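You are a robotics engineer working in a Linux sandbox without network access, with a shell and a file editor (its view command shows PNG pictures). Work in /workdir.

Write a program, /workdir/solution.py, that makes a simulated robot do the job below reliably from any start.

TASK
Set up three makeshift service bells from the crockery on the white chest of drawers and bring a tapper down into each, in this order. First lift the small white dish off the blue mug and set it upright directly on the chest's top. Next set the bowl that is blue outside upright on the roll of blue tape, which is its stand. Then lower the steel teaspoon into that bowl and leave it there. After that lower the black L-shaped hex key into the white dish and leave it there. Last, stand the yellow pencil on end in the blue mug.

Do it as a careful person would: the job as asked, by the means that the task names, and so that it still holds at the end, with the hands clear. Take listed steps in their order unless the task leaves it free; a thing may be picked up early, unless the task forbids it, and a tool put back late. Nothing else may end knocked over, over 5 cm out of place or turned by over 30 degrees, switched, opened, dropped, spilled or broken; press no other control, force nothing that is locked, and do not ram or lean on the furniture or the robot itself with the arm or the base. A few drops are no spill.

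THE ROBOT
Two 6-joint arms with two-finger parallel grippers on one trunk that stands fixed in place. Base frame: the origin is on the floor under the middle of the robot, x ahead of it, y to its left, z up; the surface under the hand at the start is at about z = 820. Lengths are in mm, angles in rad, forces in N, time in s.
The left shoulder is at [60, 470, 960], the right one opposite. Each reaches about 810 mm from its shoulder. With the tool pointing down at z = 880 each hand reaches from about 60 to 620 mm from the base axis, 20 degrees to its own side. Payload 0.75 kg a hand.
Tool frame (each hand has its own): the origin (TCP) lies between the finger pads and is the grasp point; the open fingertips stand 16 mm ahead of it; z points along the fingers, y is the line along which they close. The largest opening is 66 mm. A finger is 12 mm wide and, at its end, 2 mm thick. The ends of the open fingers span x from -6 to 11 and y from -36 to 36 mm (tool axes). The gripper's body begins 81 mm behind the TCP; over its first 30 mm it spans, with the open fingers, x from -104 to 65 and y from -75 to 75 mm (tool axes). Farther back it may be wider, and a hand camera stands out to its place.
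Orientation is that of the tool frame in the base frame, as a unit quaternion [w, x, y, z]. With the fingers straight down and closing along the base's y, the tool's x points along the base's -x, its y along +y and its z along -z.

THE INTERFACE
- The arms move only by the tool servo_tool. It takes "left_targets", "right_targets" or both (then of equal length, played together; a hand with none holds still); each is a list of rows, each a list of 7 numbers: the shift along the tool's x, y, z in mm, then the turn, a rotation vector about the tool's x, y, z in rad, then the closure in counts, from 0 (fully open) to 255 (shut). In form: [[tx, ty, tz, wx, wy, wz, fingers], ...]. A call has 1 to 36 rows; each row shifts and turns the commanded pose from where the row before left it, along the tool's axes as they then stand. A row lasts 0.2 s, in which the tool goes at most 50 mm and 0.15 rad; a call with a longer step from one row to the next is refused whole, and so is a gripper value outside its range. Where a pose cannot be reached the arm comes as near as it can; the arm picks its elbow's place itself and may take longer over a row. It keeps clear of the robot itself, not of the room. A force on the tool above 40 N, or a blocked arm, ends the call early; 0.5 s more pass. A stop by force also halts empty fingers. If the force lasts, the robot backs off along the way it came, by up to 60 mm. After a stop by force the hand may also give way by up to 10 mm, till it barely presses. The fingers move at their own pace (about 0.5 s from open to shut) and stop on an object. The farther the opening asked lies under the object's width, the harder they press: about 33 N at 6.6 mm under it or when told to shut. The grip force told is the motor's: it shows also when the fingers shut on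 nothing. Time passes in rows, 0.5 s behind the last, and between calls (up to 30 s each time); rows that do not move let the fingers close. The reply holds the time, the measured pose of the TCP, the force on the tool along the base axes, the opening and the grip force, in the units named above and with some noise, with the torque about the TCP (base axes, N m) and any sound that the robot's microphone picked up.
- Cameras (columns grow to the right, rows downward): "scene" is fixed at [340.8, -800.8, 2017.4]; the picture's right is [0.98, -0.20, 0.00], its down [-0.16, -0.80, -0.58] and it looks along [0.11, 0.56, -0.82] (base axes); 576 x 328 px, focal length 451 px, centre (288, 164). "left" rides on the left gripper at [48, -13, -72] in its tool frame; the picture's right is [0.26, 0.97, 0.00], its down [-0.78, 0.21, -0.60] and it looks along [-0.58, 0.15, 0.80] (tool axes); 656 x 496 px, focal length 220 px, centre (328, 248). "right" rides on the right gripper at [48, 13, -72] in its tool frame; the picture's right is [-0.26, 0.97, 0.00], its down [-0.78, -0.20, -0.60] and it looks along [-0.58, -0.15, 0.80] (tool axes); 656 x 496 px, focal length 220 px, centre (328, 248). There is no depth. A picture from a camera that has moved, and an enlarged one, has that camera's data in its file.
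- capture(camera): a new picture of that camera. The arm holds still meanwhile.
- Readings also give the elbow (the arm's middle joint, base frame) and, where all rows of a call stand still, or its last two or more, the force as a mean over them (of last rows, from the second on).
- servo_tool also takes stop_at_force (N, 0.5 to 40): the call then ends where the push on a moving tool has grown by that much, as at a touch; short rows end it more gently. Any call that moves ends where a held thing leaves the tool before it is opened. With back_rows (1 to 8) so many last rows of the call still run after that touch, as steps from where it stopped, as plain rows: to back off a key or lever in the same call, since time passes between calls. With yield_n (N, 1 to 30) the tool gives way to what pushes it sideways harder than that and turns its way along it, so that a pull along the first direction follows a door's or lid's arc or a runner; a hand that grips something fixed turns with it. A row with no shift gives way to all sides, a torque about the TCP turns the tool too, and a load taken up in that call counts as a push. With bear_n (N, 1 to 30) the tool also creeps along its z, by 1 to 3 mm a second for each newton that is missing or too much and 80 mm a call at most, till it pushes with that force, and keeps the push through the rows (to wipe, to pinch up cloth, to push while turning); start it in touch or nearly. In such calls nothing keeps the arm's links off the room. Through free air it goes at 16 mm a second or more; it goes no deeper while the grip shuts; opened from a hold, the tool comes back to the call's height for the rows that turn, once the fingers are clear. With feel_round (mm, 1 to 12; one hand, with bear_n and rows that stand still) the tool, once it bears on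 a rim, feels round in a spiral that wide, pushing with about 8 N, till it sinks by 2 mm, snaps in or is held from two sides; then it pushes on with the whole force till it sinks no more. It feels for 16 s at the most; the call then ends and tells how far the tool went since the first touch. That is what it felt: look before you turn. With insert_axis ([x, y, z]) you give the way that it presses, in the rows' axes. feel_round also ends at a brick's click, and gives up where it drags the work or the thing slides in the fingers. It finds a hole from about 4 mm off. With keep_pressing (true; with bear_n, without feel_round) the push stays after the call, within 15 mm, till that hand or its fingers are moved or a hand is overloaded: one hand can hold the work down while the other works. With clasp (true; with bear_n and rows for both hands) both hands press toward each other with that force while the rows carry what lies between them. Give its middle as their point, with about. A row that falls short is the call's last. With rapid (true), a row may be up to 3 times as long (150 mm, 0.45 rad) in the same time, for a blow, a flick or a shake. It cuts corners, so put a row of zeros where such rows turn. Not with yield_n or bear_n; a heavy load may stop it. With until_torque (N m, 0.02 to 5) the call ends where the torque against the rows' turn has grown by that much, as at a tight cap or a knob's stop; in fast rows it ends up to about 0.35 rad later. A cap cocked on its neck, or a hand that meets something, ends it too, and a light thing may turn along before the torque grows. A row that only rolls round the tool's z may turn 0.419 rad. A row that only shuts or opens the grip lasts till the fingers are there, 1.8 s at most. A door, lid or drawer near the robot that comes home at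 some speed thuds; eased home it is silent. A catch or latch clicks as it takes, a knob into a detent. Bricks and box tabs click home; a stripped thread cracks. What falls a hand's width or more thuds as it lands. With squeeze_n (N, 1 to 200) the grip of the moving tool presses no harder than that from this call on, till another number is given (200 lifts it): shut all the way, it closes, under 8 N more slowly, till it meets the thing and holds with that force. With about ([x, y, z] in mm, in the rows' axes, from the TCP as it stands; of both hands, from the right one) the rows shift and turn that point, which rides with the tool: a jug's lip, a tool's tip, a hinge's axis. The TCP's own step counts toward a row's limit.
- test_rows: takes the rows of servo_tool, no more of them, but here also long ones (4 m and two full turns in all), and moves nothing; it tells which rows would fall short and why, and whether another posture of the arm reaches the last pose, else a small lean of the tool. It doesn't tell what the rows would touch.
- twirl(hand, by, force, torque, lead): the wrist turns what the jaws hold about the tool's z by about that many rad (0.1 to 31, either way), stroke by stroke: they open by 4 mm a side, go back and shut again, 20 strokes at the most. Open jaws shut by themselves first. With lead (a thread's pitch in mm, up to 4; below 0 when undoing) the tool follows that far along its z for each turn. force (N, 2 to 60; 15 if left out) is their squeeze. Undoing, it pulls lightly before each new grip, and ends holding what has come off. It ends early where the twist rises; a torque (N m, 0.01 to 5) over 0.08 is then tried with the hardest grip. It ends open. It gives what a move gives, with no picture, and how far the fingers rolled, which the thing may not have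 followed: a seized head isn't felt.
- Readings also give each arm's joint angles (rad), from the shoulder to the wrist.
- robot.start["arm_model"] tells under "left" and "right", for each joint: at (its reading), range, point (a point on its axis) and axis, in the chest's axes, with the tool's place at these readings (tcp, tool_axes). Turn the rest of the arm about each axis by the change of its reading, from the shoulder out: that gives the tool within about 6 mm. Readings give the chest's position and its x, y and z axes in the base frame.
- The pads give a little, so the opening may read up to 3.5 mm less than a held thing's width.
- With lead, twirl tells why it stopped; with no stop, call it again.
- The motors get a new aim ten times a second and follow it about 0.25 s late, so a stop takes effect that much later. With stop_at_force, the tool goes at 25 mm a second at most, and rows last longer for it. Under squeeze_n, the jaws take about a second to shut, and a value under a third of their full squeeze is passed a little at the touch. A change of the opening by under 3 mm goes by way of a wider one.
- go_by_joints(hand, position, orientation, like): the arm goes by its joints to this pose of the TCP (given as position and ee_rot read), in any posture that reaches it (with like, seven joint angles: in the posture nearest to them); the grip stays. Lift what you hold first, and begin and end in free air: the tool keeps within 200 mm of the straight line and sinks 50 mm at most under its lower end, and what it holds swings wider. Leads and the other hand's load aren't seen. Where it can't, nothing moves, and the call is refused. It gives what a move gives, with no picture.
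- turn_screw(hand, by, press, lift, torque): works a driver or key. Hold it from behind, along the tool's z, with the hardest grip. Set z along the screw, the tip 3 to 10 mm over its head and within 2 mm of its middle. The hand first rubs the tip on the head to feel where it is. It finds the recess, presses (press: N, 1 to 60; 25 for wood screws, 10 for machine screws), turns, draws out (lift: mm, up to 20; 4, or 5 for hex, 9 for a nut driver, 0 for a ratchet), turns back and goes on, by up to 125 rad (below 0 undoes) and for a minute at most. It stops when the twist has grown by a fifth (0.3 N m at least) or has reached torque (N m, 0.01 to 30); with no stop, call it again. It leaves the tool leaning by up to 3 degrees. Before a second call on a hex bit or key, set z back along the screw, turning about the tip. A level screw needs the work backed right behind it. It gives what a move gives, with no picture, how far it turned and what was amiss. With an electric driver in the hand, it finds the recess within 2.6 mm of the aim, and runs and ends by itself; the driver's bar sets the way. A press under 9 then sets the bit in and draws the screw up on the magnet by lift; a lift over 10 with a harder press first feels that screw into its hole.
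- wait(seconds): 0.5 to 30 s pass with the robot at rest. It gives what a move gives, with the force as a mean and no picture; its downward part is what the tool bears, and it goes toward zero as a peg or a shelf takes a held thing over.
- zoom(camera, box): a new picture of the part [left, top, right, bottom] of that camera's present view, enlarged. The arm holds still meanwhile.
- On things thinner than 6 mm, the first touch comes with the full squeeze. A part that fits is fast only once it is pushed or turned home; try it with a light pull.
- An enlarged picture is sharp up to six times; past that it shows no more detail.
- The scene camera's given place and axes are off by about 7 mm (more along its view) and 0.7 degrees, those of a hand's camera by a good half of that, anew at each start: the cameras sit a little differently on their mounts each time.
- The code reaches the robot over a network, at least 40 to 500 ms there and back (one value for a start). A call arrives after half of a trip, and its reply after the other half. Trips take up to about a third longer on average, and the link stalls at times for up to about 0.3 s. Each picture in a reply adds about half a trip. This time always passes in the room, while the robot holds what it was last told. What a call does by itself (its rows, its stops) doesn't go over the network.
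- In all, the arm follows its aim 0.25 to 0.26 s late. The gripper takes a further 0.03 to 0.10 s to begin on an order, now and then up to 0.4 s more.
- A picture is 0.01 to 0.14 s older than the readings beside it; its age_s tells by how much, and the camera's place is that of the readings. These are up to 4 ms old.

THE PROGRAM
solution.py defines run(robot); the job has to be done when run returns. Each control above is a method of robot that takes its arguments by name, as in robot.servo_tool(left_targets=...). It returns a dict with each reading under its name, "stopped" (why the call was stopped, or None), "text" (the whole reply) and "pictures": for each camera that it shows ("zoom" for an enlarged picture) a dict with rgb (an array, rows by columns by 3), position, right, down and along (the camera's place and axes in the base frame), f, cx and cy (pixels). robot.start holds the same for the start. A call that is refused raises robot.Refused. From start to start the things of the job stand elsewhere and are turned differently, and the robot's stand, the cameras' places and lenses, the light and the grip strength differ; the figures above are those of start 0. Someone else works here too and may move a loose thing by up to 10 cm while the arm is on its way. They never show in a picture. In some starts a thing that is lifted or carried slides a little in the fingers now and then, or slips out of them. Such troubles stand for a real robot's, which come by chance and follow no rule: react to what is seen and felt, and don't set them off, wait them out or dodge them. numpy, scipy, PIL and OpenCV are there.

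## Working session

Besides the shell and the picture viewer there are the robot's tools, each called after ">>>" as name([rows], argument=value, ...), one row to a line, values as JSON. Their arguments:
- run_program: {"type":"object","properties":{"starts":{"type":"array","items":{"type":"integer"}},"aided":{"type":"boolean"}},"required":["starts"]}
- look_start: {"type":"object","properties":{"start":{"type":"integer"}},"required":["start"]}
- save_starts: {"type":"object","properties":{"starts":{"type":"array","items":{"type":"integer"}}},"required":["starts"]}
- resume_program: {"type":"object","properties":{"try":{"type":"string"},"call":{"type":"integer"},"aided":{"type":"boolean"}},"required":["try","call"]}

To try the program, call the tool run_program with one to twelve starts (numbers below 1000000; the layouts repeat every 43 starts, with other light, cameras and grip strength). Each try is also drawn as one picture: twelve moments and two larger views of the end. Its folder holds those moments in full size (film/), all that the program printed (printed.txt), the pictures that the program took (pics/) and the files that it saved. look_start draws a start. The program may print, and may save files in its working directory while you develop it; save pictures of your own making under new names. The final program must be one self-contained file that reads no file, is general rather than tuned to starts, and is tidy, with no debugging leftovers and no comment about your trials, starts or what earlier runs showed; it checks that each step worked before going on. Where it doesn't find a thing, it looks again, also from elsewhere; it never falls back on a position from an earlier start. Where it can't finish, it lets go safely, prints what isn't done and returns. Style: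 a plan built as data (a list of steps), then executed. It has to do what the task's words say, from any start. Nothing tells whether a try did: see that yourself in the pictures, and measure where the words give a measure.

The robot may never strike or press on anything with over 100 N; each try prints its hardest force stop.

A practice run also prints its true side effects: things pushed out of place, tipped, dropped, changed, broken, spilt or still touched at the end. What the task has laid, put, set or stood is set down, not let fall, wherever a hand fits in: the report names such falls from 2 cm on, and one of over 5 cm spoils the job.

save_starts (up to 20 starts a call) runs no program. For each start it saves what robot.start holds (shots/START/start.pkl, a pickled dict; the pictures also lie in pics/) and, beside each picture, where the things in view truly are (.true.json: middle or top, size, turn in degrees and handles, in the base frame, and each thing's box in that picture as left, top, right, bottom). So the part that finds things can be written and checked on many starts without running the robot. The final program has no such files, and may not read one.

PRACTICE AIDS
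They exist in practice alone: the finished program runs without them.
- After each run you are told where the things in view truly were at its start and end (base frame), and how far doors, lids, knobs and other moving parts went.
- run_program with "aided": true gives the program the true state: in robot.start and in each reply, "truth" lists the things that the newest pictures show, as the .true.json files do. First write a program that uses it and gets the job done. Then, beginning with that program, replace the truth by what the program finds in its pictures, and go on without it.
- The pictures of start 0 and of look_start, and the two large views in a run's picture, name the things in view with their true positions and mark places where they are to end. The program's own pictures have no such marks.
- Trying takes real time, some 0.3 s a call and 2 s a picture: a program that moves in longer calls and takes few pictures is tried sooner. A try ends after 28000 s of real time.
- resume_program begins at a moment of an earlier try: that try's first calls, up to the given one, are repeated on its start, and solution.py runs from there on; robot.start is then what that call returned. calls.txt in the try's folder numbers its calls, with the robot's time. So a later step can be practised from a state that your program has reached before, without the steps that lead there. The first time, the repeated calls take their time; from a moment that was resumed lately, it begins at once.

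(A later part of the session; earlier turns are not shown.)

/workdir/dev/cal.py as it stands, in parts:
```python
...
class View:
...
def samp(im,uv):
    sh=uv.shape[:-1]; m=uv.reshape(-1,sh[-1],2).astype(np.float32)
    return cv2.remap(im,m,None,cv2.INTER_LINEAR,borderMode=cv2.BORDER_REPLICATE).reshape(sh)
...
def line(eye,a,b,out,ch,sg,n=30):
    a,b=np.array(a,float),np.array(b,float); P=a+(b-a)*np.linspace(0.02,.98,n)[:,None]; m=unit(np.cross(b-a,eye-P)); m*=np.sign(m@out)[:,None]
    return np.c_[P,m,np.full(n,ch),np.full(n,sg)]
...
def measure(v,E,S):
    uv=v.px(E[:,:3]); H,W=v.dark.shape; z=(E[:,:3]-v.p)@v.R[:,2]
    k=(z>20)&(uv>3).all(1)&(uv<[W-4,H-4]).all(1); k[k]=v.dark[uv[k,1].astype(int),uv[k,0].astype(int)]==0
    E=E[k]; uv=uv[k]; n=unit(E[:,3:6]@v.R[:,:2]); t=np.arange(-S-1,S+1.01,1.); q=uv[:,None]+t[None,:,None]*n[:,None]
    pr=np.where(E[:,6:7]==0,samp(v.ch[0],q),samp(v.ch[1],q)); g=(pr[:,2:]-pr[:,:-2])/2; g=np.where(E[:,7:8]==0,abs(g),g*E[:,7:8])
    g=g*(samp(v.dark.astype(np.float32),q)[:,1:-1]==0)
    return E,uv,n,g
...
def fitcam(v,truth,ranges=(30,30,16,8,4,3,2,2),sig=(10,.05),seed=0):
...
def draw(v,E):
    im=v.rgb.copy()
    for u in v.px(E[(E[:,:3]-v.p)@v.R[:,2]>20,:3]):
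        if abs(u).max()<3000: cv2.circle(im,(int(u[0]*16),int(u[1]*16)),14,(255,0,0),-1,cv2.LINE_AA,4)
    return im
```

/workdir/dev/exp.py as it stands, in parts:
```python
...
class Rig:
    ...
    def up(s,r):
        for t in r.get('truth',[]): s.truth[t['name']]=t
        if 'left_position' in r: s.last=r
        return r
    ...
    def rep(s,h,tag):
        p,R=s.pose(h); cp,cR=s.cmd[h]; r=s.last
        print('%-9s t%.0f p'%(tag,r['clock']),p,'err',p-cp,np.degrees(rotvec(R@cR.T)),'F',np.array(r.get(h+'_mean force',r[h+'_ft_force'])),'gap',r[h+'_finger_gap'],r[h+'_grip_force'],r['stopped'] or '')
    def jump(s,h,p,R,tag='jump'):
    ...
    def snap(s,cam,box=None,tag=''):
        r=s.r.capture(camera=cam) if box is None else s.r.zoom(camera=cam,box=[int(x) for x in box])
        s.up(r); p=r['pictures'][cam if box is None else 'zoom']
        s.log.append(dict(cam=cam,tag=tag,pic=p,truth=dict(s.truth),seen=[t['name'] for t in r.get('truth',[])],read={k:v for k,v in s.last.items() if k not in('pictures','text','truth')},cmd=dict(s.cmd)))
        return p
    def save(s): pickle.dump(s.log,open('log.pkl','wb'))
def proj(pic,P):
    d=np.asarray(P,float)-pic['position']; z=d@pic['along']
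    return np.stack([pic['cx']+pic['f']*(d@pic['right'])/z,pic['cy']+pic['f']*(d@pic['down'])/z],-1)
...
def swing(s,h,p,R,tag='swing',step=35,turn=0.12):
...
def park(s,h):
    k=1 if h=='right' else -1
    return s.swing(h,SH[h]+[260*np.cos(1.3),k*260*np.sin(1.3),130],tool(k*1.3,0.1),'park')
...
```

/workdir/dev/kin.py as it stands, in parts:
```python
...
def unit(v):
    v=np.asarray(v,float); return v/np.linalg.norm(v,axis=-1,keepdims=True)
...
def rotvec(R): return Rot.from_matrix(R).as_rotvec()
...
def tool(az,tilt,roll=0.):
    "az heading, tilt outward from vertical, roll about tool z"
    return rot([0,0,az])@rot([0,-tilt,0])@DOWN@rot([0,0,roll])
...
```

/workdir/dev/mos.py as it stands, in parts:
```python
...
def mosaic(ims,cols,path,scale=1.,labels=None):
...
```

View /workdir/out/m.png

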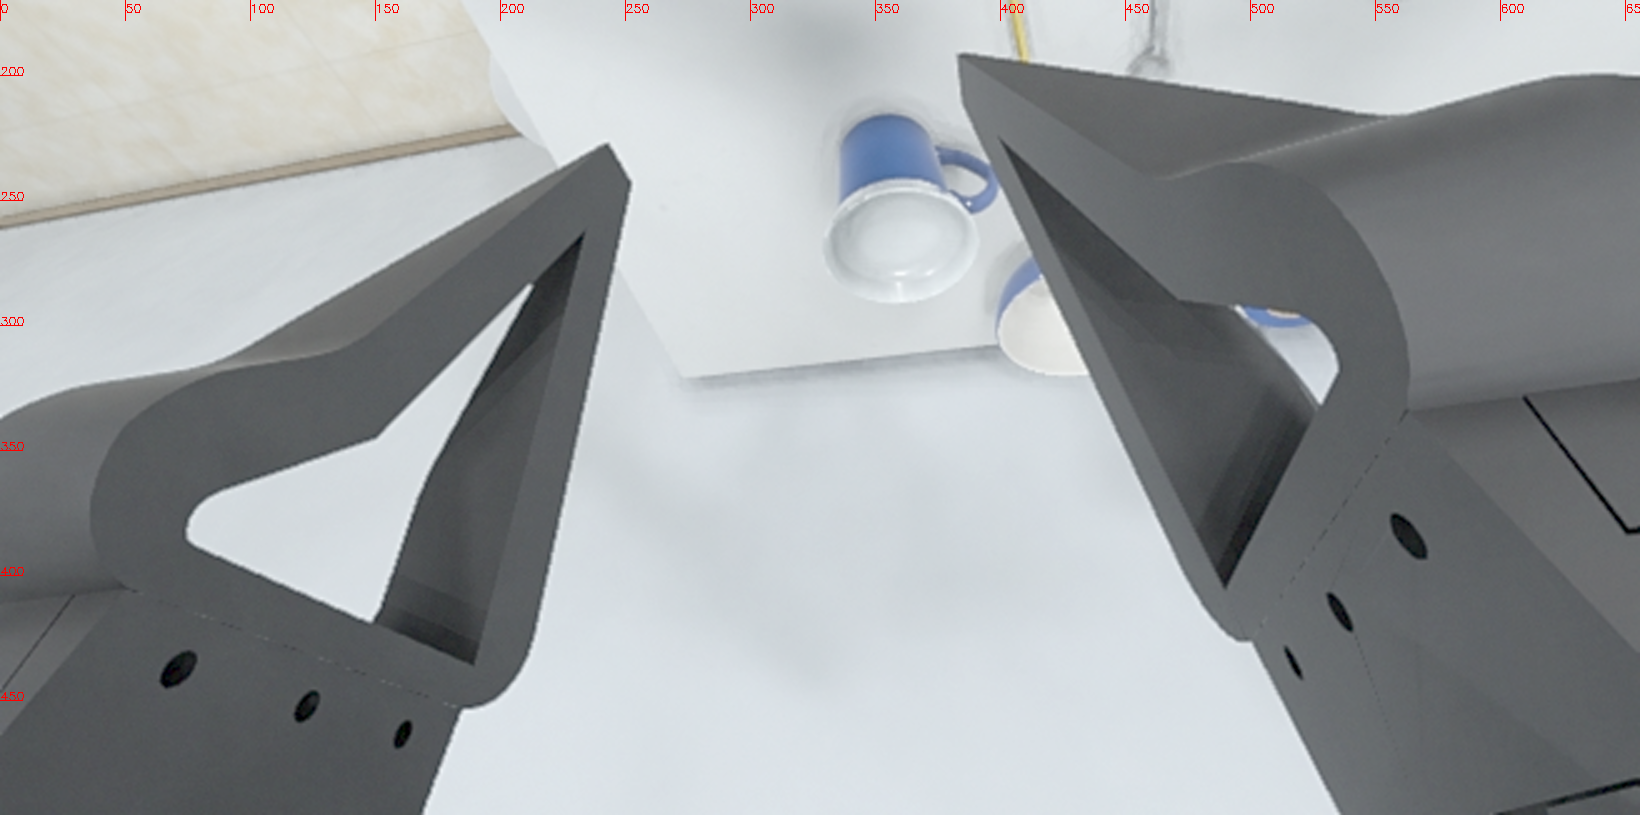

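```bash
cd /workdir; cat > /tmp/a.py <<'E'
import sys; sys.path.insert(0,'dev'); from mos import *; from cal import *
from scipy.optimize import least_squares
np.set_printoptions(precision=2)
def toolview(s,h):
    v=View(s['pictures'][h]); p=np.array(s[h+'_position']); R=q2R(s[h+'_ee_rot']); v.p=R.T@(v.p-p); v.R=R.T@v.R; return v
S=[pickle.load(open(f'shots/{i}/start.pkl','rb')) for i in range(32)]
V={h:[toolview(s,h) for s in S] for h in SH}
for h in SH:
    P=np.array([v.p for v in V[h]]); print(h,P.mean(0),P.std(0)); Rm=Rot.from_matrix([v.R for v in V[h]]).mean(); print(np.round(Rm.as_matrix().T,4).tolist())
    for v in V[h]: v.p=P.mean(0); v.R=Rm.as_matrix()
    print([s[h+'_finger_gap'] for s in S][:12])
v=V['right'][0]
F=dict(A=((243,227),(383.5,191)),B=((252,244),(385,211)),C=((213,425),(477,403)),D=((95,312),(557,216)),E=((234,263),(400,225)),F=((190,436),(490,405)),G=((184,453),(501,426)),H=((150,344),(471,289)),I=((52,406),(563,333)),J=((140,309),(462,241)),K=((71,437),(563,384)))
X={}
for k,(a,b) in F.items():
    r=least_squares(lambda x:np.r_[v.px(x*[1,-1,1])-a,v.px(x)-b],[0,40,0.]); X[k]=r.x; print(k,r.x,np.abs(r.fun).max().round(1))
def edges(X,eye):
    out=[]
    for m in(1,-1):
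        M=np.array([1,m,1]); A,B,C,Dd=[X[k]*M for k in 'ABCD']; mid=(A+B+C+Dd)/4
        for a,b,n in((A,B,6),(B,C,16),(A,Dd,16)):
            P=a+(b-a)*np.linspace(0.15 if n==6 else .05,.85 if n==6 else .92,n)[:,None]; q=unit(np.cross(b-a,eye-P)); q*=np.sign(((P-mid)*q).sum(1))[:,None]
            out.append(np.c_[P,q,np.zeros(n),np.ones(n)])
    return np.vstack(out)
def meas(v,X,S):
    v.dark[:]=0; E=edges(X,v.p); uv=v.px(E[:,:3]); n=unit(E[:,3:6]@v.R[:,:2]); t=np.arange(-S-1,S+1.01); pr=samp(cv2.GaussianBlur(v.rgb.mean(2).astype(np.float32),(0,0),.7),uv[:,None]+t[None,:,None]*n[:,None]); g=(pr[:,2:]-pr[:,:-2])/2
    i=np.clip(g.argmax(1),1,2*S-1); r=np.arange(len(g)); a,b,c=g[r,i-1],g[r,i],g[r,i+1]; o=i-S+np.clip(.5*(a-c)/np.minimum(a-2*b+c,-1e-6),-1,1)
    return E,n,o,b>8
views=[(h,v) for h in SH for v in V[h]]; nom={h:(V[h][0].p.copy(),V[h][0].R.copy()) for h in SH}
sg=np.repeat([3,.008],3)
def fit(h,v,X,rs):
    for S in rs:
        E,n,o,ok=meas(v,X,S); J=jac(v,E,n); x0=np.r_[v.p-nom[h][0],rotvec(v.R@nom[h][1].T)]; d=np.zeros(6)
        for it in range(8):
            w=ok/(1+((o-J@d)/max(.5,S/2*.6**it))**2); d=np.linalg.solve(J.T@(J*w[:,None])+np.diag(1/sg**2),J.T@(w*o)-x0/sg**2)
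        v.p=v.p+d[:3]; v.R=rot(d[3:])@v.R
    return o-J@d,w
for it in range(6):
    res=[fit(h,v,X,(30,15,6,3) if it<2 else (4,2)) for h,v in views]
    M=[meas(v,X,2) for h,v in views]; obs=[v.px(E[:,:3])+n*o[:,None] for (h,v),(E,n,o,ok) in zip(views,M)]
    x0=np.concatenate([X[k] for k in 'ABCD'])
    def f(x):
        Y=dict(zip('ABCD',x[:12].reshape(4,3))); out=[(x[:12]-x0)*.3]
        for (h,v),(E,n,o,ok),ob in zip(views,M,obs):
            P=edges(Y,v.p)[:,:3]; r=((v.px(P)-ob)*n).sum(1)*ok; J=jac(v,E,n); W=ok*1.; xx=np.r_[v.p-nom[h][0],rotvec(v.R@nom[h][1].T)]
            d=np.linalg.solve(J.T@(J*W[:,None])/.25+np.diag(1/sg**2),-J.T@r/.25-xx/sg**2); out+= [(r+J@d*ok)/.5,(xx+d)/sg]
        return np.concatenate(out)
    r=least_squares(f,x0,loss='soft_l1',max_nfev=4); X.update(zip('ABCD',r.x.reshape(4,3)))
    print(it,r.x.reshape(4,3).tolist() if it==5 else r.x,np.mean([(w>.5).mean() for o,w in res]))
for h in SH:
    D_=np.array([np.r_[v.p-nom[h][0],np.degrees(rotvec(v.R@nom[h][1].T))] for v in V[h]]); print(h,D_.mean(0),D_.std(0)); print(D_[:4])
print(np.round([(w>.5).mean() for o,w in res],2))
v=V['right'][0]
for k,(a,b) in F.items():
    r=least_squares(lambda x:np.r_[v.px(x*[1,-1,1])-a,v.px(x)-b],[0,40,0.]); print(k,r.x,np.abs(r.fun).max().round(1))
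E
time python3 /tmp/a.py
```

```text
left [ 48.46 -12.98 -72.23] [0.65 0.72 0.21]
[[0.256, 0.9667, 0.0001], [-0.7757, 0.2055, -0.5967], [-0.5768, 0.1527, 0.8025]]
[65.7, 66.3, 65.9, 65.9, 66.0, 66.0, 66.0, 66.1, 66.0, 66.0, 66.1, 66.3]
right [ 48.34  12.85 -72.53] [0.36 0.28 0.15]
[[-0.2563, 0.9666, 0.0006], [-0.7757, -0.2054, -0.5967], [-0.5767, -0.1534, 0.8024]]
[66.2, 66.3, 66.1, 66.2, 66.2, 66.0, 65.8, 65.7, 65.9, 66.0, 65.8, 66.0]
A [ 20.75  21.9  -13.48] 0.9
B [ 14.79  21.51 -14.49] 1.3
C [ -4.13  27.41 -57.07] 1.1
D [ 25.98  39.71 -45.72] 1.8
E [ 16.16  23.13 -25.18] 1.0
F [  2.44  27.12 -59.82] 2.7
G [  1.88  27.37 -62.27] 2.1
H [ 21.57  26.01 -51.96] 1.2
I [ 27.09  27.47 -62.3 ] 4.8
J [ 27.16  25.97 -48.5 ] 2.5
K [ 22.61  27.31 -64.38] 3.4
0 [ 19.74  24.54  -7.24  12.5   24.28  -7.87  -3.1   28.31 -53.92  26.78  38.05 -40.27] 0.860814144736842
1 [ 18.05  25.21  -5.59  10.64  24.9   -6.33  -5.64  29.22 -53.43  26.08  40.64 -43.22] 0.975328947368421
2 [ 17.72  25.8   -3.92  10.11  25.48  -4.68  -6.71  29.95 -53.38  24.95  40.06 -38.35] 0.9769736842105262
3 [ 17.13  26.32  -2.48   9.37  25.99  -3.26  -7.79  30.55 -52.99  24.58  40.75 -37.79] 0.9751233552631579
4 [ 16.65  26.73  -1.36   8.77  26.4   -2.15  -8.66  31.02 -52.67  24.24  41.38 -37.3 ] 0.9757401315789473
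5 [[16.266048367881428, 27.05526794210514, -0.46719196412001673], [8.284789678110261, 26.725039703835158, -1.2641649188835138], [-9.346837191774227, 31.400839954673483, -52.41669964095293], [23.96874468868439, 41.89531830667159, -36.907336404357984]] 0.9757401315789473
left [ 0.1   2.77 -0.4  -0.02  0.02 -0.19] [2.69 1.85 2.72 0.15 0.18 0.18]
[[ 3.39  1.54 -2.91 -0.32  0.42  0.07]
 [-1.8   2.6  -1.41  0.1  -0.07 -0.25]
 [-0.2   6.95  1.91  0.03  0.36 -0.25]
 [ 3.03  3.91 -1.96 -0.2  -0.16 -0.26]]
right [-0.12 -1.93  0.19 -0.03 -0.04  0.21] [2.78 1.99 2.78 0.2  0.17 0.23]
[[ 1.98  2.66 -1.75 -0.56 -0.13  0.47]
 [-4.74  0.39  2.38  0.02 -0.57  0.14]
 [ 1.84 -4.02 -0.36  0.24  0.    0.07]
 [ 2.32 -3.5   0.83 -0.18  0.15  0.59]]
[0.91 0.97 0.93 1.   0.92 0.96 0.96 1.   0.99 0.95 1.   1.   0.97 0.97 0.99 1.   1.   1.   1.   0.99 0.95 0.99 0.95 0.96 1.   0.95 0.97 1.   1.   0.99 0.93 0.96 0.99
 0.96 1.   0.91 0.99 1.   0.99 0.99 1.   1.   1.   1.   0.96 0.97 0.95 0.93 0.99 0.97 0.95 0.95 0.99 0.96 1.   1.   1.   0.96 1.   0.99 0.95 1.   1.   0.96]
A [15.94 27.22 -0.78] 0.1
B [ 8.73 26.61 -2.4 ] 0.4
C [-11.88  32.52 -55.99] 3.2
D [ 22.74  48.73 -41.37] 1.6
E [ 10.72  28.41 -16.03] 0.1
F [ -4.22  32.25 -59.21] 0.2
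G [ -4.77  32.49 -62.15] 0.6
H [ 17.88  31.48 -49.34] 1.3
I [ 24.58  33.21 -61.91] 0.5
J [ 24.47  31.64 -44.94] 0.2
K [ 19.34  32.86 -64.49] 0.8
real	0m40.526s
user	0m41.453s
sys	0m0.643s
```

```bash
cd /workdir; python3 - <<'E'
s=open('/tmp/a.py').read()
s=s.replace("def edges(X,eye):","X=dict(A=np.array([9.2,33.1,15.5]),B=np.array([-.6,32.7,14.5]),C=np.array([-22.2,38.4,-48.]),D=np.array([18.6,51.2,-29.]))\ndef edges(X,eye):").replace("range(6):\n    res","range(3):\n    res").replace("it==5","it==2")
s+='''
for h in SH:
  for k,g in (('right',0),):
    pass
'''
open('/tmp/a.py','w').write(s)
E
python3 /tmp/a.py | tail -28
```

```text
J [ 27.16  25.97 -48.5 ] 2.5
K [ 22.61  27.31 -64.38] 3.4
0 [ 10.57  31.87  12.59   1.16  31.48  11.65 -19.51  36.92 -48.79  19.76  49.44 -30.76] 0.974095394736842
1 [ 11.46  31.11  10.54   2.29  30.72   9.62 -17.91  36.04 -49.4   20.36  48.12 -31.44] 0.9749177631578947
2 [[12.172831954232576, 30.51901174792117, 8.945146183897997], [3.1739843938912213, 30.141467078308242, 8.036343818180741], [-16.671586326856076, 35.376406332036495, -49.8627794493181], [20.843496746161183, 47.10213479758867, -31.971445555094313]] 0.9763569078947368
left [ 0.14  1.17 -0.19  0.02  0.02 -0.17] [3.12 2.14 3.16 0.15 0.18 0.18]
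[[ 3.95 -0.25 -3.13 -0.28  0.44  0.09]
 [-2.06  0.98 -1.36  0.13 -0.07 -0.23]
 [-0.21  5.99  2.5   0.05  0.36 -0.24]
 [ 3.53  2.47 -1.98 -0.18 -0.15 -0.25]]
right [-0.13 -0.22  0.45 -0.06 -0.04  0.19] [3.22 2.29 3.23 0.2  0.18 0.23]
[[ 2.32  5.08 -1.83 -0.62 -0.12  0.43]
 [-5.49  2.46  2.98 -0.03 -0.58  0.11]
 [ 2.14 -2.62 -0.18  0.22  0.01  0.05]
 [ 2.7  -2.    1.21 -0.19  0.16  0.58]]
[0.92 0.97 0.93 0.99 0.93 0.96 0.97 1.   0.99 0.95 1.   1.   0.97 0.97 1.   1.   1.   1.   1.   1.   0.95 0.99 0.95 0.96 1.   0.95 0.97 0.99 1.   0.99 0.93 0.96 0.99
 0.96 1.   0.91 0.99 1.   0.99 0.99 1.   1.   1.   1.   0.96 0.97 0.95 0.93 0.99 0.97 0.95 0.95 0.99 0.96 1.   1.   1.   0.96 1.   0.99 0.95 1.   1.   0.96]
A [10.64 31.67 11.21] 0.1
B [ 2.25 30.97  9.34] 0.5
C [-21.64  37.78 -53.08] 3.4
D [ 18.53  56.73 -36.01] 1.6
E [ 4.59 33.04 -6.58] 0.1
F [-12.72  37.46 -56.83] 0.1
G [-13.35  37.73 -60.25] 0.7
H [ 12.97  36.56 -45.37] 1.3
I [ 20.73  38.56 -59.98] 0.3
J [ 20.62  36.73 -40.26] 0.2
K [ 14.64  38.15 -62.98] 1.1
```

```bash
cd /workdir; cat > /tmp/b.py <<'E'
import sys; sys.path.insert(0,'dev'); from mos import *; from cal import *
np.set_printoptions(precision=2)
L=pickle.load(open('runs/005_start0/log.pkl','rb'))
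src=open('/tmp/a.py').read()
exec(src[src.index('def edges'):src.index('views=[')])
X0=dict(A=np.array([12.17,30.52,8.95]),B=np.array([3.17,30.14,8.04]),C=np.array([-16.67,35.38,-49.86]),D=np.array([20.84,47.1,-31.97]))
R0=np.array([[-0.2563, 0.9666, 0.0], [-0.7757, -0.2055, -0.5967], [-0.5767, -0.153, 0.8025]]).T; u,_,vt=np.linalg.svd(R0); R0=u@vt
nom={'right':(np.array([48.4,12.9,-72.4]),R0)}; sg=np.repeat([3.3,.005],3)
exec(src[src.index('def fit('):src.index('for it in range(3)')])
ims=[]
for k in (1.0,1.04,1.08,1.12):
    X={n:np.array([48.4,0,-72.4])+k*(x-[48.4,0,-72.4]) for n,x in X0.items()}
    v=View(L[7]['pic']); v.p,v.R=nom['right']; o,w=fit('right',v,X,(30,15,6,3,2)); a=v.p.copy()
    w2=View(L[29]['pic']); w2.p,w2.R=v.p,v.R
    Y={n:x-[0,33.1,0] for n,x in X.items()}; E,n,o,ok=meas(w2,Y,12); print(k,a,X['A'],X['B'],X['C'],X['D'],'\n   ',o[22:34:3],o[60:72:3]); ims.append(cv2.resize(draw(w2,E)[180:340,200:440],None,fx=2,fy=2))
mosaic(ims,4,'out/m.png')
E
python3 /tmp/b.py
```

```text
1.0 [ 50.57  17.74 -74.19] [12.17 30.52  8.95] [ 3.17 30.14  8.04] [-16.67  35.38 -49.86] [ 20.84  47.1  -31.97] 
    [-4.79  5.05  5.79  6.84] [-4.78  1.83  2.05  2.31]
1.04 [ 50.66  18.44 -74.27] [10.72 31.74 12.2 ] [ 1.36 31.35 11.26] [-19.27  36.8  -48.96] [ 19.74  48.98 -30.35] 
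    [1.28 2.45 3.16 3.91] [0.33 0.71 0.78 0.92]
1.08 [ 50.74  19.13 -74.34] [ 9.27 32.96 15.46] [-0.45 32.55 14.48] [-21.88  38.21 -48.06] [ 18.64  50.87 -28.74] 
    [0.11 0.35 0.82 1.41] [-0.   -0.48 -0.38 -0.47]
1.12 [ 50.83  19.83 -74.41] [ 7.82 34.18 18.71] [-2.26 33.76 17.69] [-24.48  39.63 -47.16] [ 17.53  52.75 -27.12] 
    [-1.66 -1.6  -1.27 -0.95] [-1.49 -1.52 -1.64 -1.7 ]
```

View /workdir/out/m.png

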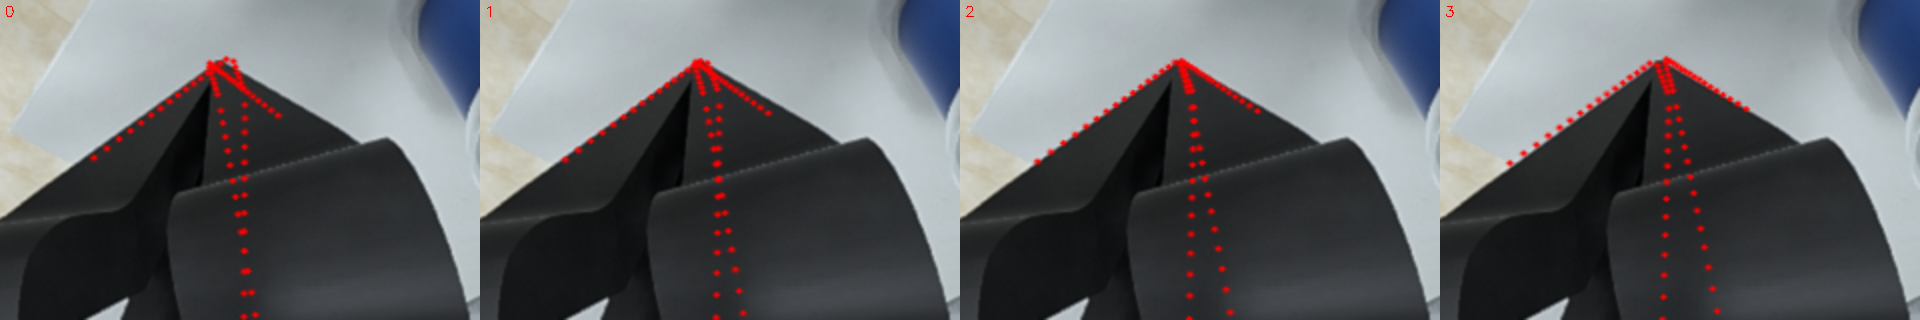

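```bash
cd /workdir; cat > /tmp/c.py <<'E'
import sys; sys.path.insert(0,'dev'); from mos import *; from cal import *
L=pickle.load(open('runs/005_start0/log.pkl','rb'))
def cam(i,like=None):
    best=None
    for seed in range(4):
        v=View(L[i]['pic'])
        if like is not None:
            a=View(L[like[0]]['pic']); v.R=like[1].R@a.R.T@v.R; v.p=v.p+like[1].p-a.p
        T=dict(L[i]['truth']); 
        if like: T.pop('white chest top')
        r=fitcam(v,T,seed=seed,ranges=(30,30,16,8,4,3,2,2) if like is None else (10,8,4,3,2,2))
        if best is None or r[0]*r[1]>best[1][0]*best[1][1]: best=v,r
    print(i,best[1][:3]); return best[0]
def zoomed(i,v):
    z=View(L[i]['pic']); z.p,z.R=v.p,v.R; return z
def plane(v,o,ex,ey,xr,yr,k=4):
    X,Y=np.meshgrid(np.arange(xr[0],xr[1],1/k),np.arange(yr[1],yr[0],-1/k)); P=np.array(o)+X[...,None]*ex+Y[...,None]*ey
    im=cv2.remap(v.rgb,v.px(P).astype(np.float32),None,cv2.INTER_CUBIC); g=im.copy()
    for x in range(xr[0],xr[1],10): cv2.line(g,((x-xr[0])*k,0),((x-xr[0])*k,2000),(255,0,0) if x%50==0 else (0,255,0))
    for y in range(yr[0],yr[1],10): cv2.line(g,(0,(yr[1]-y)*k),(2000,(yr[1]-y)*k),(255,0,0) if y%50==0 else (0,255,0))
    return cv2.addWeighted(im,.75,g,.25,0)
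def side(v,c,xr,yr,k=4):
    d=unit(np.r_[(np.array(c)-v.p)[:2],0]); return plane(v,c,np.cross(d,[0,0,1]),np.array([0,0,1.]),xr,yr,k)
def top(v,n,i,z,xr=(-100,100),yr=(-40,40)):
    t=L[i]['truth'][n]; R=rot([0,0,np.radians(t['yaw'])]); return plane(v,[*t['centre'][:2],z],R[:,0],R[:,1],xr,yr)
ims=[]
v13=cam(13); b=zoomed(14,v13); ims.append(side(b,[627,67,820],(-100,100),(-10,80)))
v7=cam(7); v9=cam(9,(7,v7)); ims.append(side(zoomed(10,v9),[470,-78,914],(-100,100),(-40,50)))
v0=cam(0); print(v0.p-View(L[0]['pic']).p)
s5=zoomed(5,v0); ims.append(top(s5,'hex key',5,822.5)); ims.append(top(zoomed(4,v0),'teaspoon',4,827)); ims.append(top(zoomed(6,v0),'pencil',6,824))
v19=cam(19); ims.append(top(v19,'teaspoon',19,827)); ims.append(top(v19,'pencil',19,824)); v21=cam(21); ims.append(top(zoomed(22,v21),'hex key',21,822.5))
mosaic(ims,2,'out/m.png')
E
python3 /tmp/c.py
```

```text
13 (np.float64(0.8194444444444444), 144, array([0.4, 0.7, 0.3, 0. , 0. , 0. ]))
7 (np.float64(0.5619047619047619), 315, array([0.4, 0.3, 0.3, 0. , 0. , 0. ]))
9 (np.float64(0.3204633204633205), 259, array([0.8, 0.7, 0.5, 0. , 0. , 0. ]))
0 (np.float64(0.5991471215351812), 469, array([3.6, 1.9, 3.2, 0. , 0. , 0. ]))
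[ -2.4   9.  -40. ]
19 (np.float64(0.6666666666666666), 195, array([0.3, 0.3, 0.5, 0. , 0. , 0. ]))
21 (np.float64(0.7549668874172185), 151, array([1. , 1.1, 0.8, 0. , 0. , 0. ]))
```

View /workdir/out/m.png

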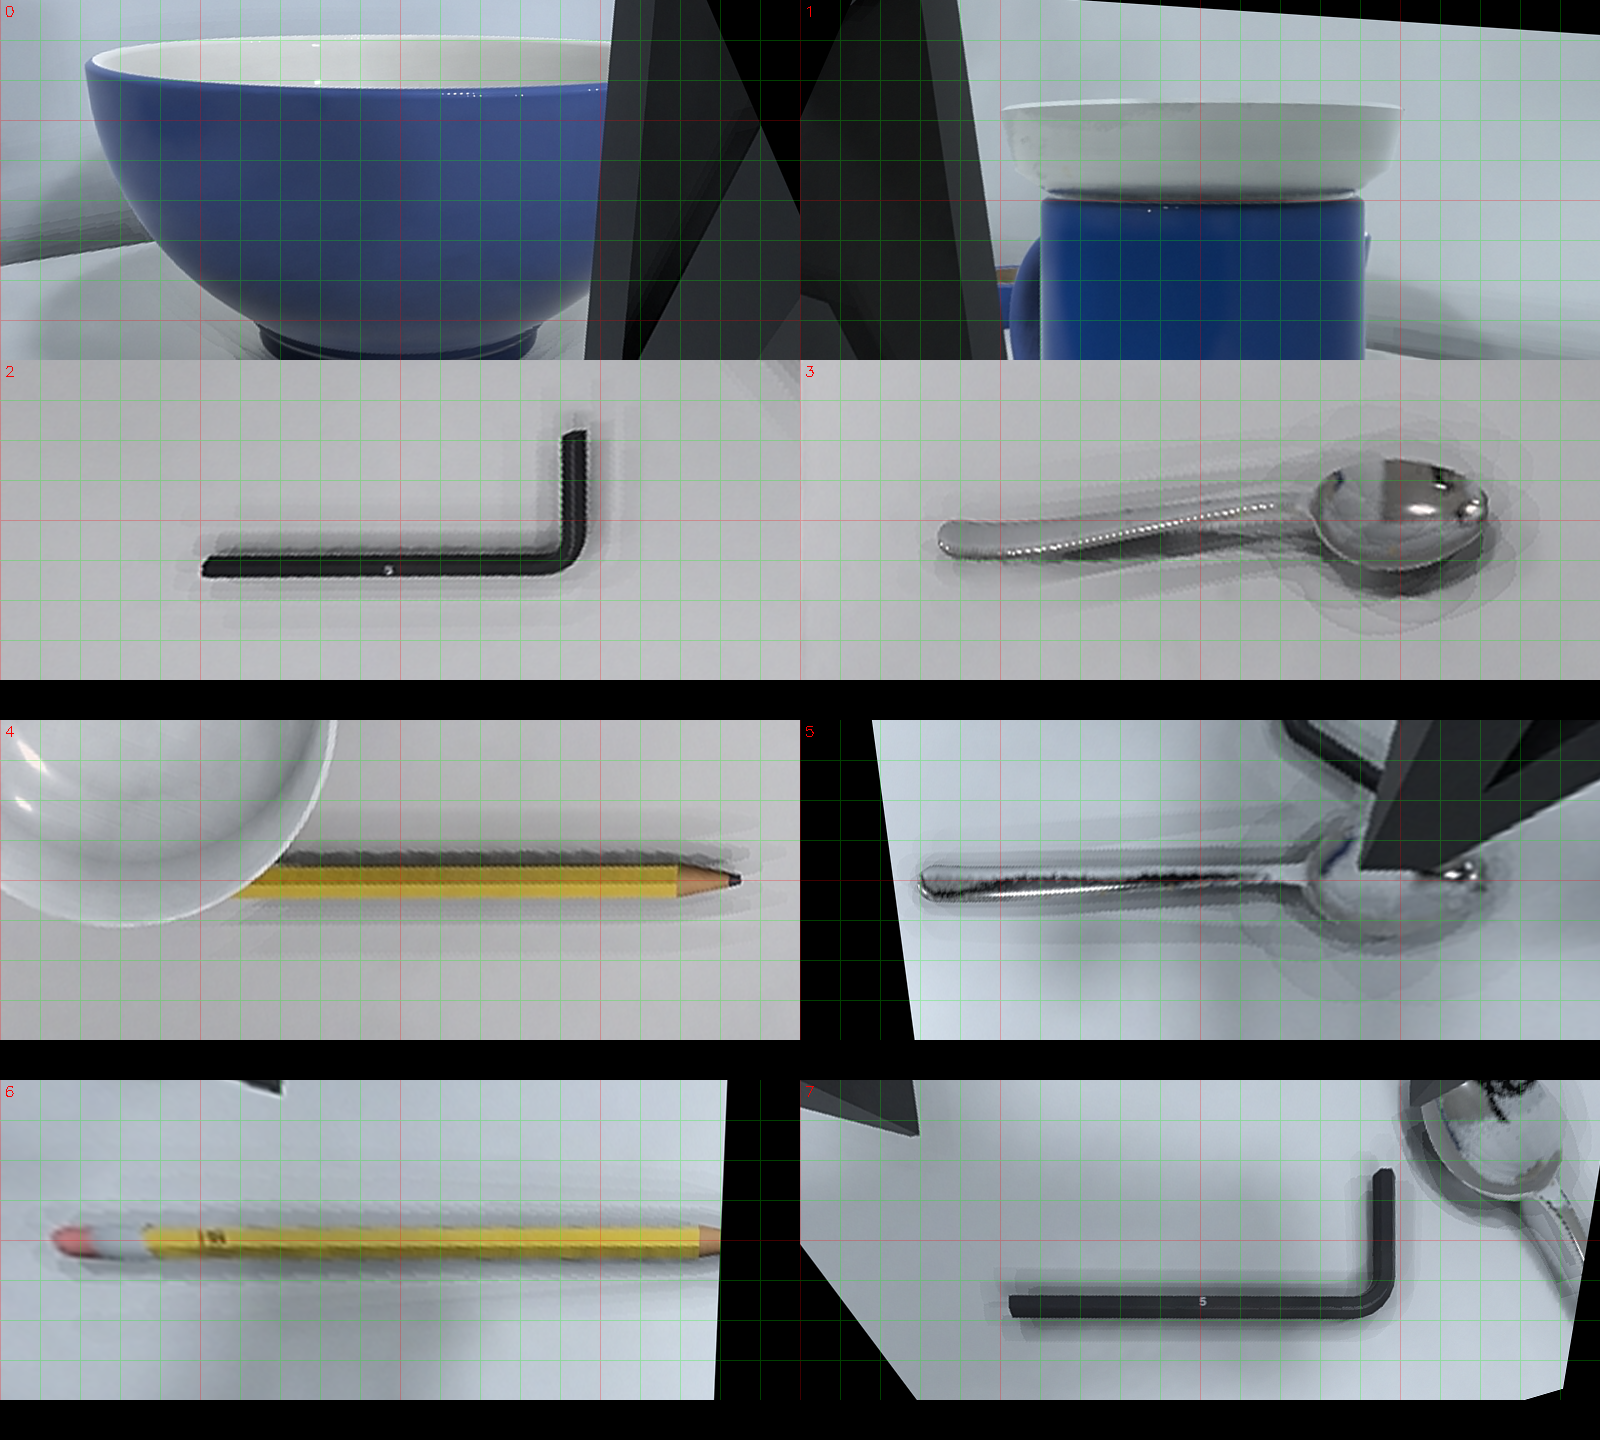

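```bash
cd /workdir; cat > dev/tr.py <<'E'
import json,numpy as np
def truth(i):
    t={}
    for c in ['scene','left','right']:
        for x in json.load(open(f'/workdir/shots/{i}/pics/000_{c}.true.json'))['things']: t[x['name']]=x
    return t
E
cat > /tmp/c.py <<'E'
import sys; sys.path.insert(0,'dev'); from mos import *; from cal import *; from tr import truth
for i in range(32):
    t=truth(i); d=lambda h,n:np.linalg.norm(np.array(t[n]['centre'][:2])-SH[h][:2])
    print('%2d'%i,'dish R%3d L%3d |'%(d('right','small dish'),d('left','small dish')),' | '.join('%s R %3d>%3d L %3d>%3d'%(a[-5:],d('right',a),d('right',b),d('left',a),d('left',b)) for a,b in (('cereal bowl','masking tape'),('teaspoon','masking tape'),('pencil','mug'))),'| key R%3d L%3d'%(d('right','hex key'),d('left','hex key')))
# chest outline from hand views fitted on the objects alone
ims=[]
L=pickle.load(open('runs/004_start0/log.pkl','rb'))
for i in (1,2,3,13,14):
    l=L[i]; v=View(l['pic']); fitcam(v,l['truth']); T=dict(l['truth']); T.pop('white chest top'); fitcam(v,T,ranges=(4,3,2,2),sig=(30,.2))
    o=[]
    for a,b,out in (((292,-344),(292,544),(-1,0)),((730,-344),(730,544),(1,0)),((292,-344),(730,-344),(0,-1)),((292,544),(730,544),(0,1))):
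        E=line(v.p,[*a,820],[*b,820],np.array([*out,0]),0,0,60); E,uv,n,g=measure(v,E,12)
        if len(E)<8: o.append('   -   '); continue
        Q=v.on(uv+n*(g.argmax(1)-12)[:,None],820); r=(Q-E[:,:3])[:,:2]@out; o.append('%.1f (%.1f)'%(np.median(r),np.median(abs(r-np.median(r)))))
    print(i,o)
E
python3 /tmp/c.py
```

```text
 0 dish R567 L684 |  bowl R 780>965 L 695>636 | spoon R 672>965 L 487>636 | encil R 608>579 L 561>670 | key R771 L415
 1 dish R572 L768 |  bowl R 709>906 L 822>548 | spoon R 630>906 L 471>548 | encil R 435>583 L 621>754 | key R826 L388
 2 dish R502 L768 |  bowl R 675>747 L 829>616 | spoon R 581>747 L 527>616 | encil R 525>512 L 581>753 | key R657 L457
 3 dish R595 L786 |  bowl R 722>968 L 686>608 | spoon R 782>968 L 503>608 | encil R 621>605 L 602>772 | key R709 L381
 4 dish R476 L809 |  bowl R 673>764 L 804>505 | spoon R 594>764 L 650>505 | encil R 424>485 L 686>794 | key R638 L440
 5 dish R484 L794 |  bowl R 673>756 L 834>626 | spoon R 543>756 L 615>626 | encil R 397>494 L 699>779 | key R628 L469
 6 dish R464 L830 |  bowl R 676>708 L 830>574 | spoon R 523>708 L 576>574 | encil R 379>473 L 745>814 | key R708 L390
 7 dish R682 L735 |  bowl R 827>1032 L 691>576 | spoon R 720>1032 L 414>576 | encil R 623>693 L 670>723 | key R823 L346
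 8 dish R484 L911 |  bowl R 665>747 L 876>605 | spoon R 513>747 L 647>605 | encil R 394>490 L 816>896 | key R578 L611
 9 dish R517 L746 |  bowl R 703>846 L 778>589 | spoon R 655>846 L 408>589 | encil R 468>528 L 683>731 | key R729 L511
10 dish R662 L717 |  bowl R 809>1043 L 669>617 | spoon R 797>1043 L 367>617 | encil R 661>674 L 499>704 | key R903 L537
11 dish R615 L740 |  bowl R 759>905 L 681>613 | spoon R 674>905 L 444>613 | encil R 636>626 L 577>726 | key R823 L457
12 dish R487 L791 |  bowl R 706>833 L 798>525 | spoon R 638>833 L 433>525 | encil R 413>497 L 709>776 | key R763 L413
13 dish R492 L892 |  bowl R 613>762 L 805>704 | spoon R 467>762 L 653>704 | encil R 466>498 L 726>877 | key R692 L541
14 dish R497 L879 |  bowl R 684>801 L 789>618 | spoon R 519>801 L 646>618 | encil R 443>504 L 798>864 | key R638 L574
15 dish R552 L783 |  bowl R 691>871 L 710>690 | spoon R 561>871 L 547>690 | encil R 552>562 L 659>768 | key R686 L523
16 dish R501 L769 |  bowl R 700>785 L 782>599 | spoon R 553>785 L 540>599 | encil R 439>512 L 654>754 | key R711 L462
17 dish R436 L890 |  bowl R 557>766 L 794>583 | spoon R 458>766 L 667>583 | encil R 325>443 L 786>874 | key R650 L469
18 dish R537 L805 |  bowl R 712>802 L 858>562 | spoon R 574>802 L 566>562 | encil R 466>547 L 707>790 | key R684 L486
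19 dish R454 L849 |  bowl R 680>681 L 864>501 | spoon R 430>681 L 698>501 | encil R 357>462 L 791>833 | key R570 L568
20 dish R502 L767 |  bowl R 703>814 L 772>501 | spoon R 547>814 L 532>501 | encil R 417>513 L 690>752 | key R733 L423
21 dish R550 L704 |  bowl R 698>901 L 632>642 | spoon R 753>901 L 392>642 | encil R 580>562 L 536>690 | key R865 L309
22 dish R491 L784 |  bowl R 692>813 L 822>587 | spoon R 653>813 L 644>587 | encil R 416>501 L 759>769 | key R717 L453
23 dish R620 L626 |  bowl R 828>911 L 676>432 | spoon R 712>911 L 497>432 | encil R 568>634 L 591>613 | key R885 L281
24 dish R662 L717 |  bowl R 826>1008 L 664>596 | spoon R 660>1008 L 433>596 | encil R 543>674 L 613>704 | key R818 L437
25 dish R478 L805 |  bowl R 660>761 L 737>599 | spoon R 571>761 L 547>599 | encil R 415>488 L 697>789 | key R694 L478
26 dish R460 L838 |  bowl R 667>816 L 806>624 | spoon R 608>816 L 513>624 | encil R 413>468 L 687>822 | key R702 L474
27 dish R565 L686 |  bowl R 715>959 L 617>640 | spoon R 709>959 L 410>640 | encil R 579>577 L 571>672 | key R791 L451
28 dish R654 L709 |  bowl R 801>916 L 659>530 | spoon R 743>916 L 372>530 | encil R 667>666 L 533>696 | key R935 L381
29 dish R545 L710 |  bowl R 766>912 L 689>620 | spoon R 636>912 L 572>620 | encil R 488>557 L 583>695 | key R790 L370
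30 dish R565 L686 |  bowl R 715>968 L 617>569 | spoon R 762>968 L 444>569 | encil R 438>577 L 642>672 | key R910 L330
31 dish R495 L778 |  bowl R 676>859 L 670>564 | spoon R 573>859 L 520>564 | encil R 424>505 L 706>763 | key R763 L389Traceback (most recent call last):
  File "/tmp/c.py", line 12, in <module>
    E=line(v.p,[*a,820],[*b,820],np.array([*out,0]),0,0,60); E,uv,n,g=measure(v,E,12)
                                                                      ~~~~~~~^^^^^^^^
  File "/workdir/dev/cal.py", line 58, in measure
    pr=np.where(E[:,6:7]==0,samp(v.ch[0],q),samp(v.ch[1],q)); g=(pr[:,2:]-pr[:,:-2])/2; g=np.where(E[:,7:8]==0,abs(g),g*E[:,7:8])
                            ~~~~^^^^^^^^^^^
  File "/workdir/dev/cal.py", line 19, in samp
    return cv2.remap(im,m,None,cv2.INTER_LINEAR,borderMode=cv2.BORDER_REPLICATE).reshape(sh)
           ~~~~~~~~~^^^^^^^^^^^^^^^^^^^^^^^^^^^^^^^^^^^^^^^^^^^^^^^^^^^^^^^^^^^^
cv2.error: OpenCV(4.12.0) /io/opencv/modules/imgproc/src/imgwarp.cpp:1703: error: (-215:Assertion failed) !_map1.empty() in function 'remap'
```

```bash
cd /workdir; cat > solution.py <<'E'
import sys; sys.path.insert(0,'/workdir/dev')
from exp import *
def run(robot):
    g=Rig(robot); g.rep=lambda *a:None
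    g.park('left'); g.park('right')
    p=g.snap('scene',tag='wide'); c=np.array(g.truth['white chest top']['top'])
    X,Y=np.meshgrid(np.linspace(-250,230,13),np.linspace(-450,450,25)); P=np.c_[X.ravel(),Y.ravel(),0*X.ravel()]+c
    uv=proj(p,np.r_[P,P[P[:,0]>c[0]-120]+[0,0,110]]); H,W=p['rgb'].shape[:2]
    uv=uv[(uv>=0).all(1)&(uv<[W,H]).all(1)]; k=np.linalg.norm(c-p['position'])/p['f']/1.25; w,h=W/k,H/k
    n=int(np.ceil(np.ptp(uv[:,1])/h-.05))
    for top in np.linspace(uv[:,1].min(),uv[:,1].max()-h,n):
        u=uv[(uv[:,1]>=top)&(uv[:,1]<=top+h),0]; m=int(np.ceil(np.ptp(u)/w-.1))
        for left in (np.linspace(u.min(),u.max()-w,m) if m>1 else [(u.min()+u.max()-w)/2]):
            left=np.clip(left,0,W-w); top=np.clip(top,0,H-h); g.snap('scene',[left,top,left+w,top+h],'tile')
    print(len(g.log),k)
    g.swing('right',[380,-150,1130],tool(.75,.25)); g.snap('right'); g.park('right')
    g.swing('left',[350,130,1140],tool(-.85,.25)); g.snap('left')
    g.save()
E
```

```text
(no output)
```

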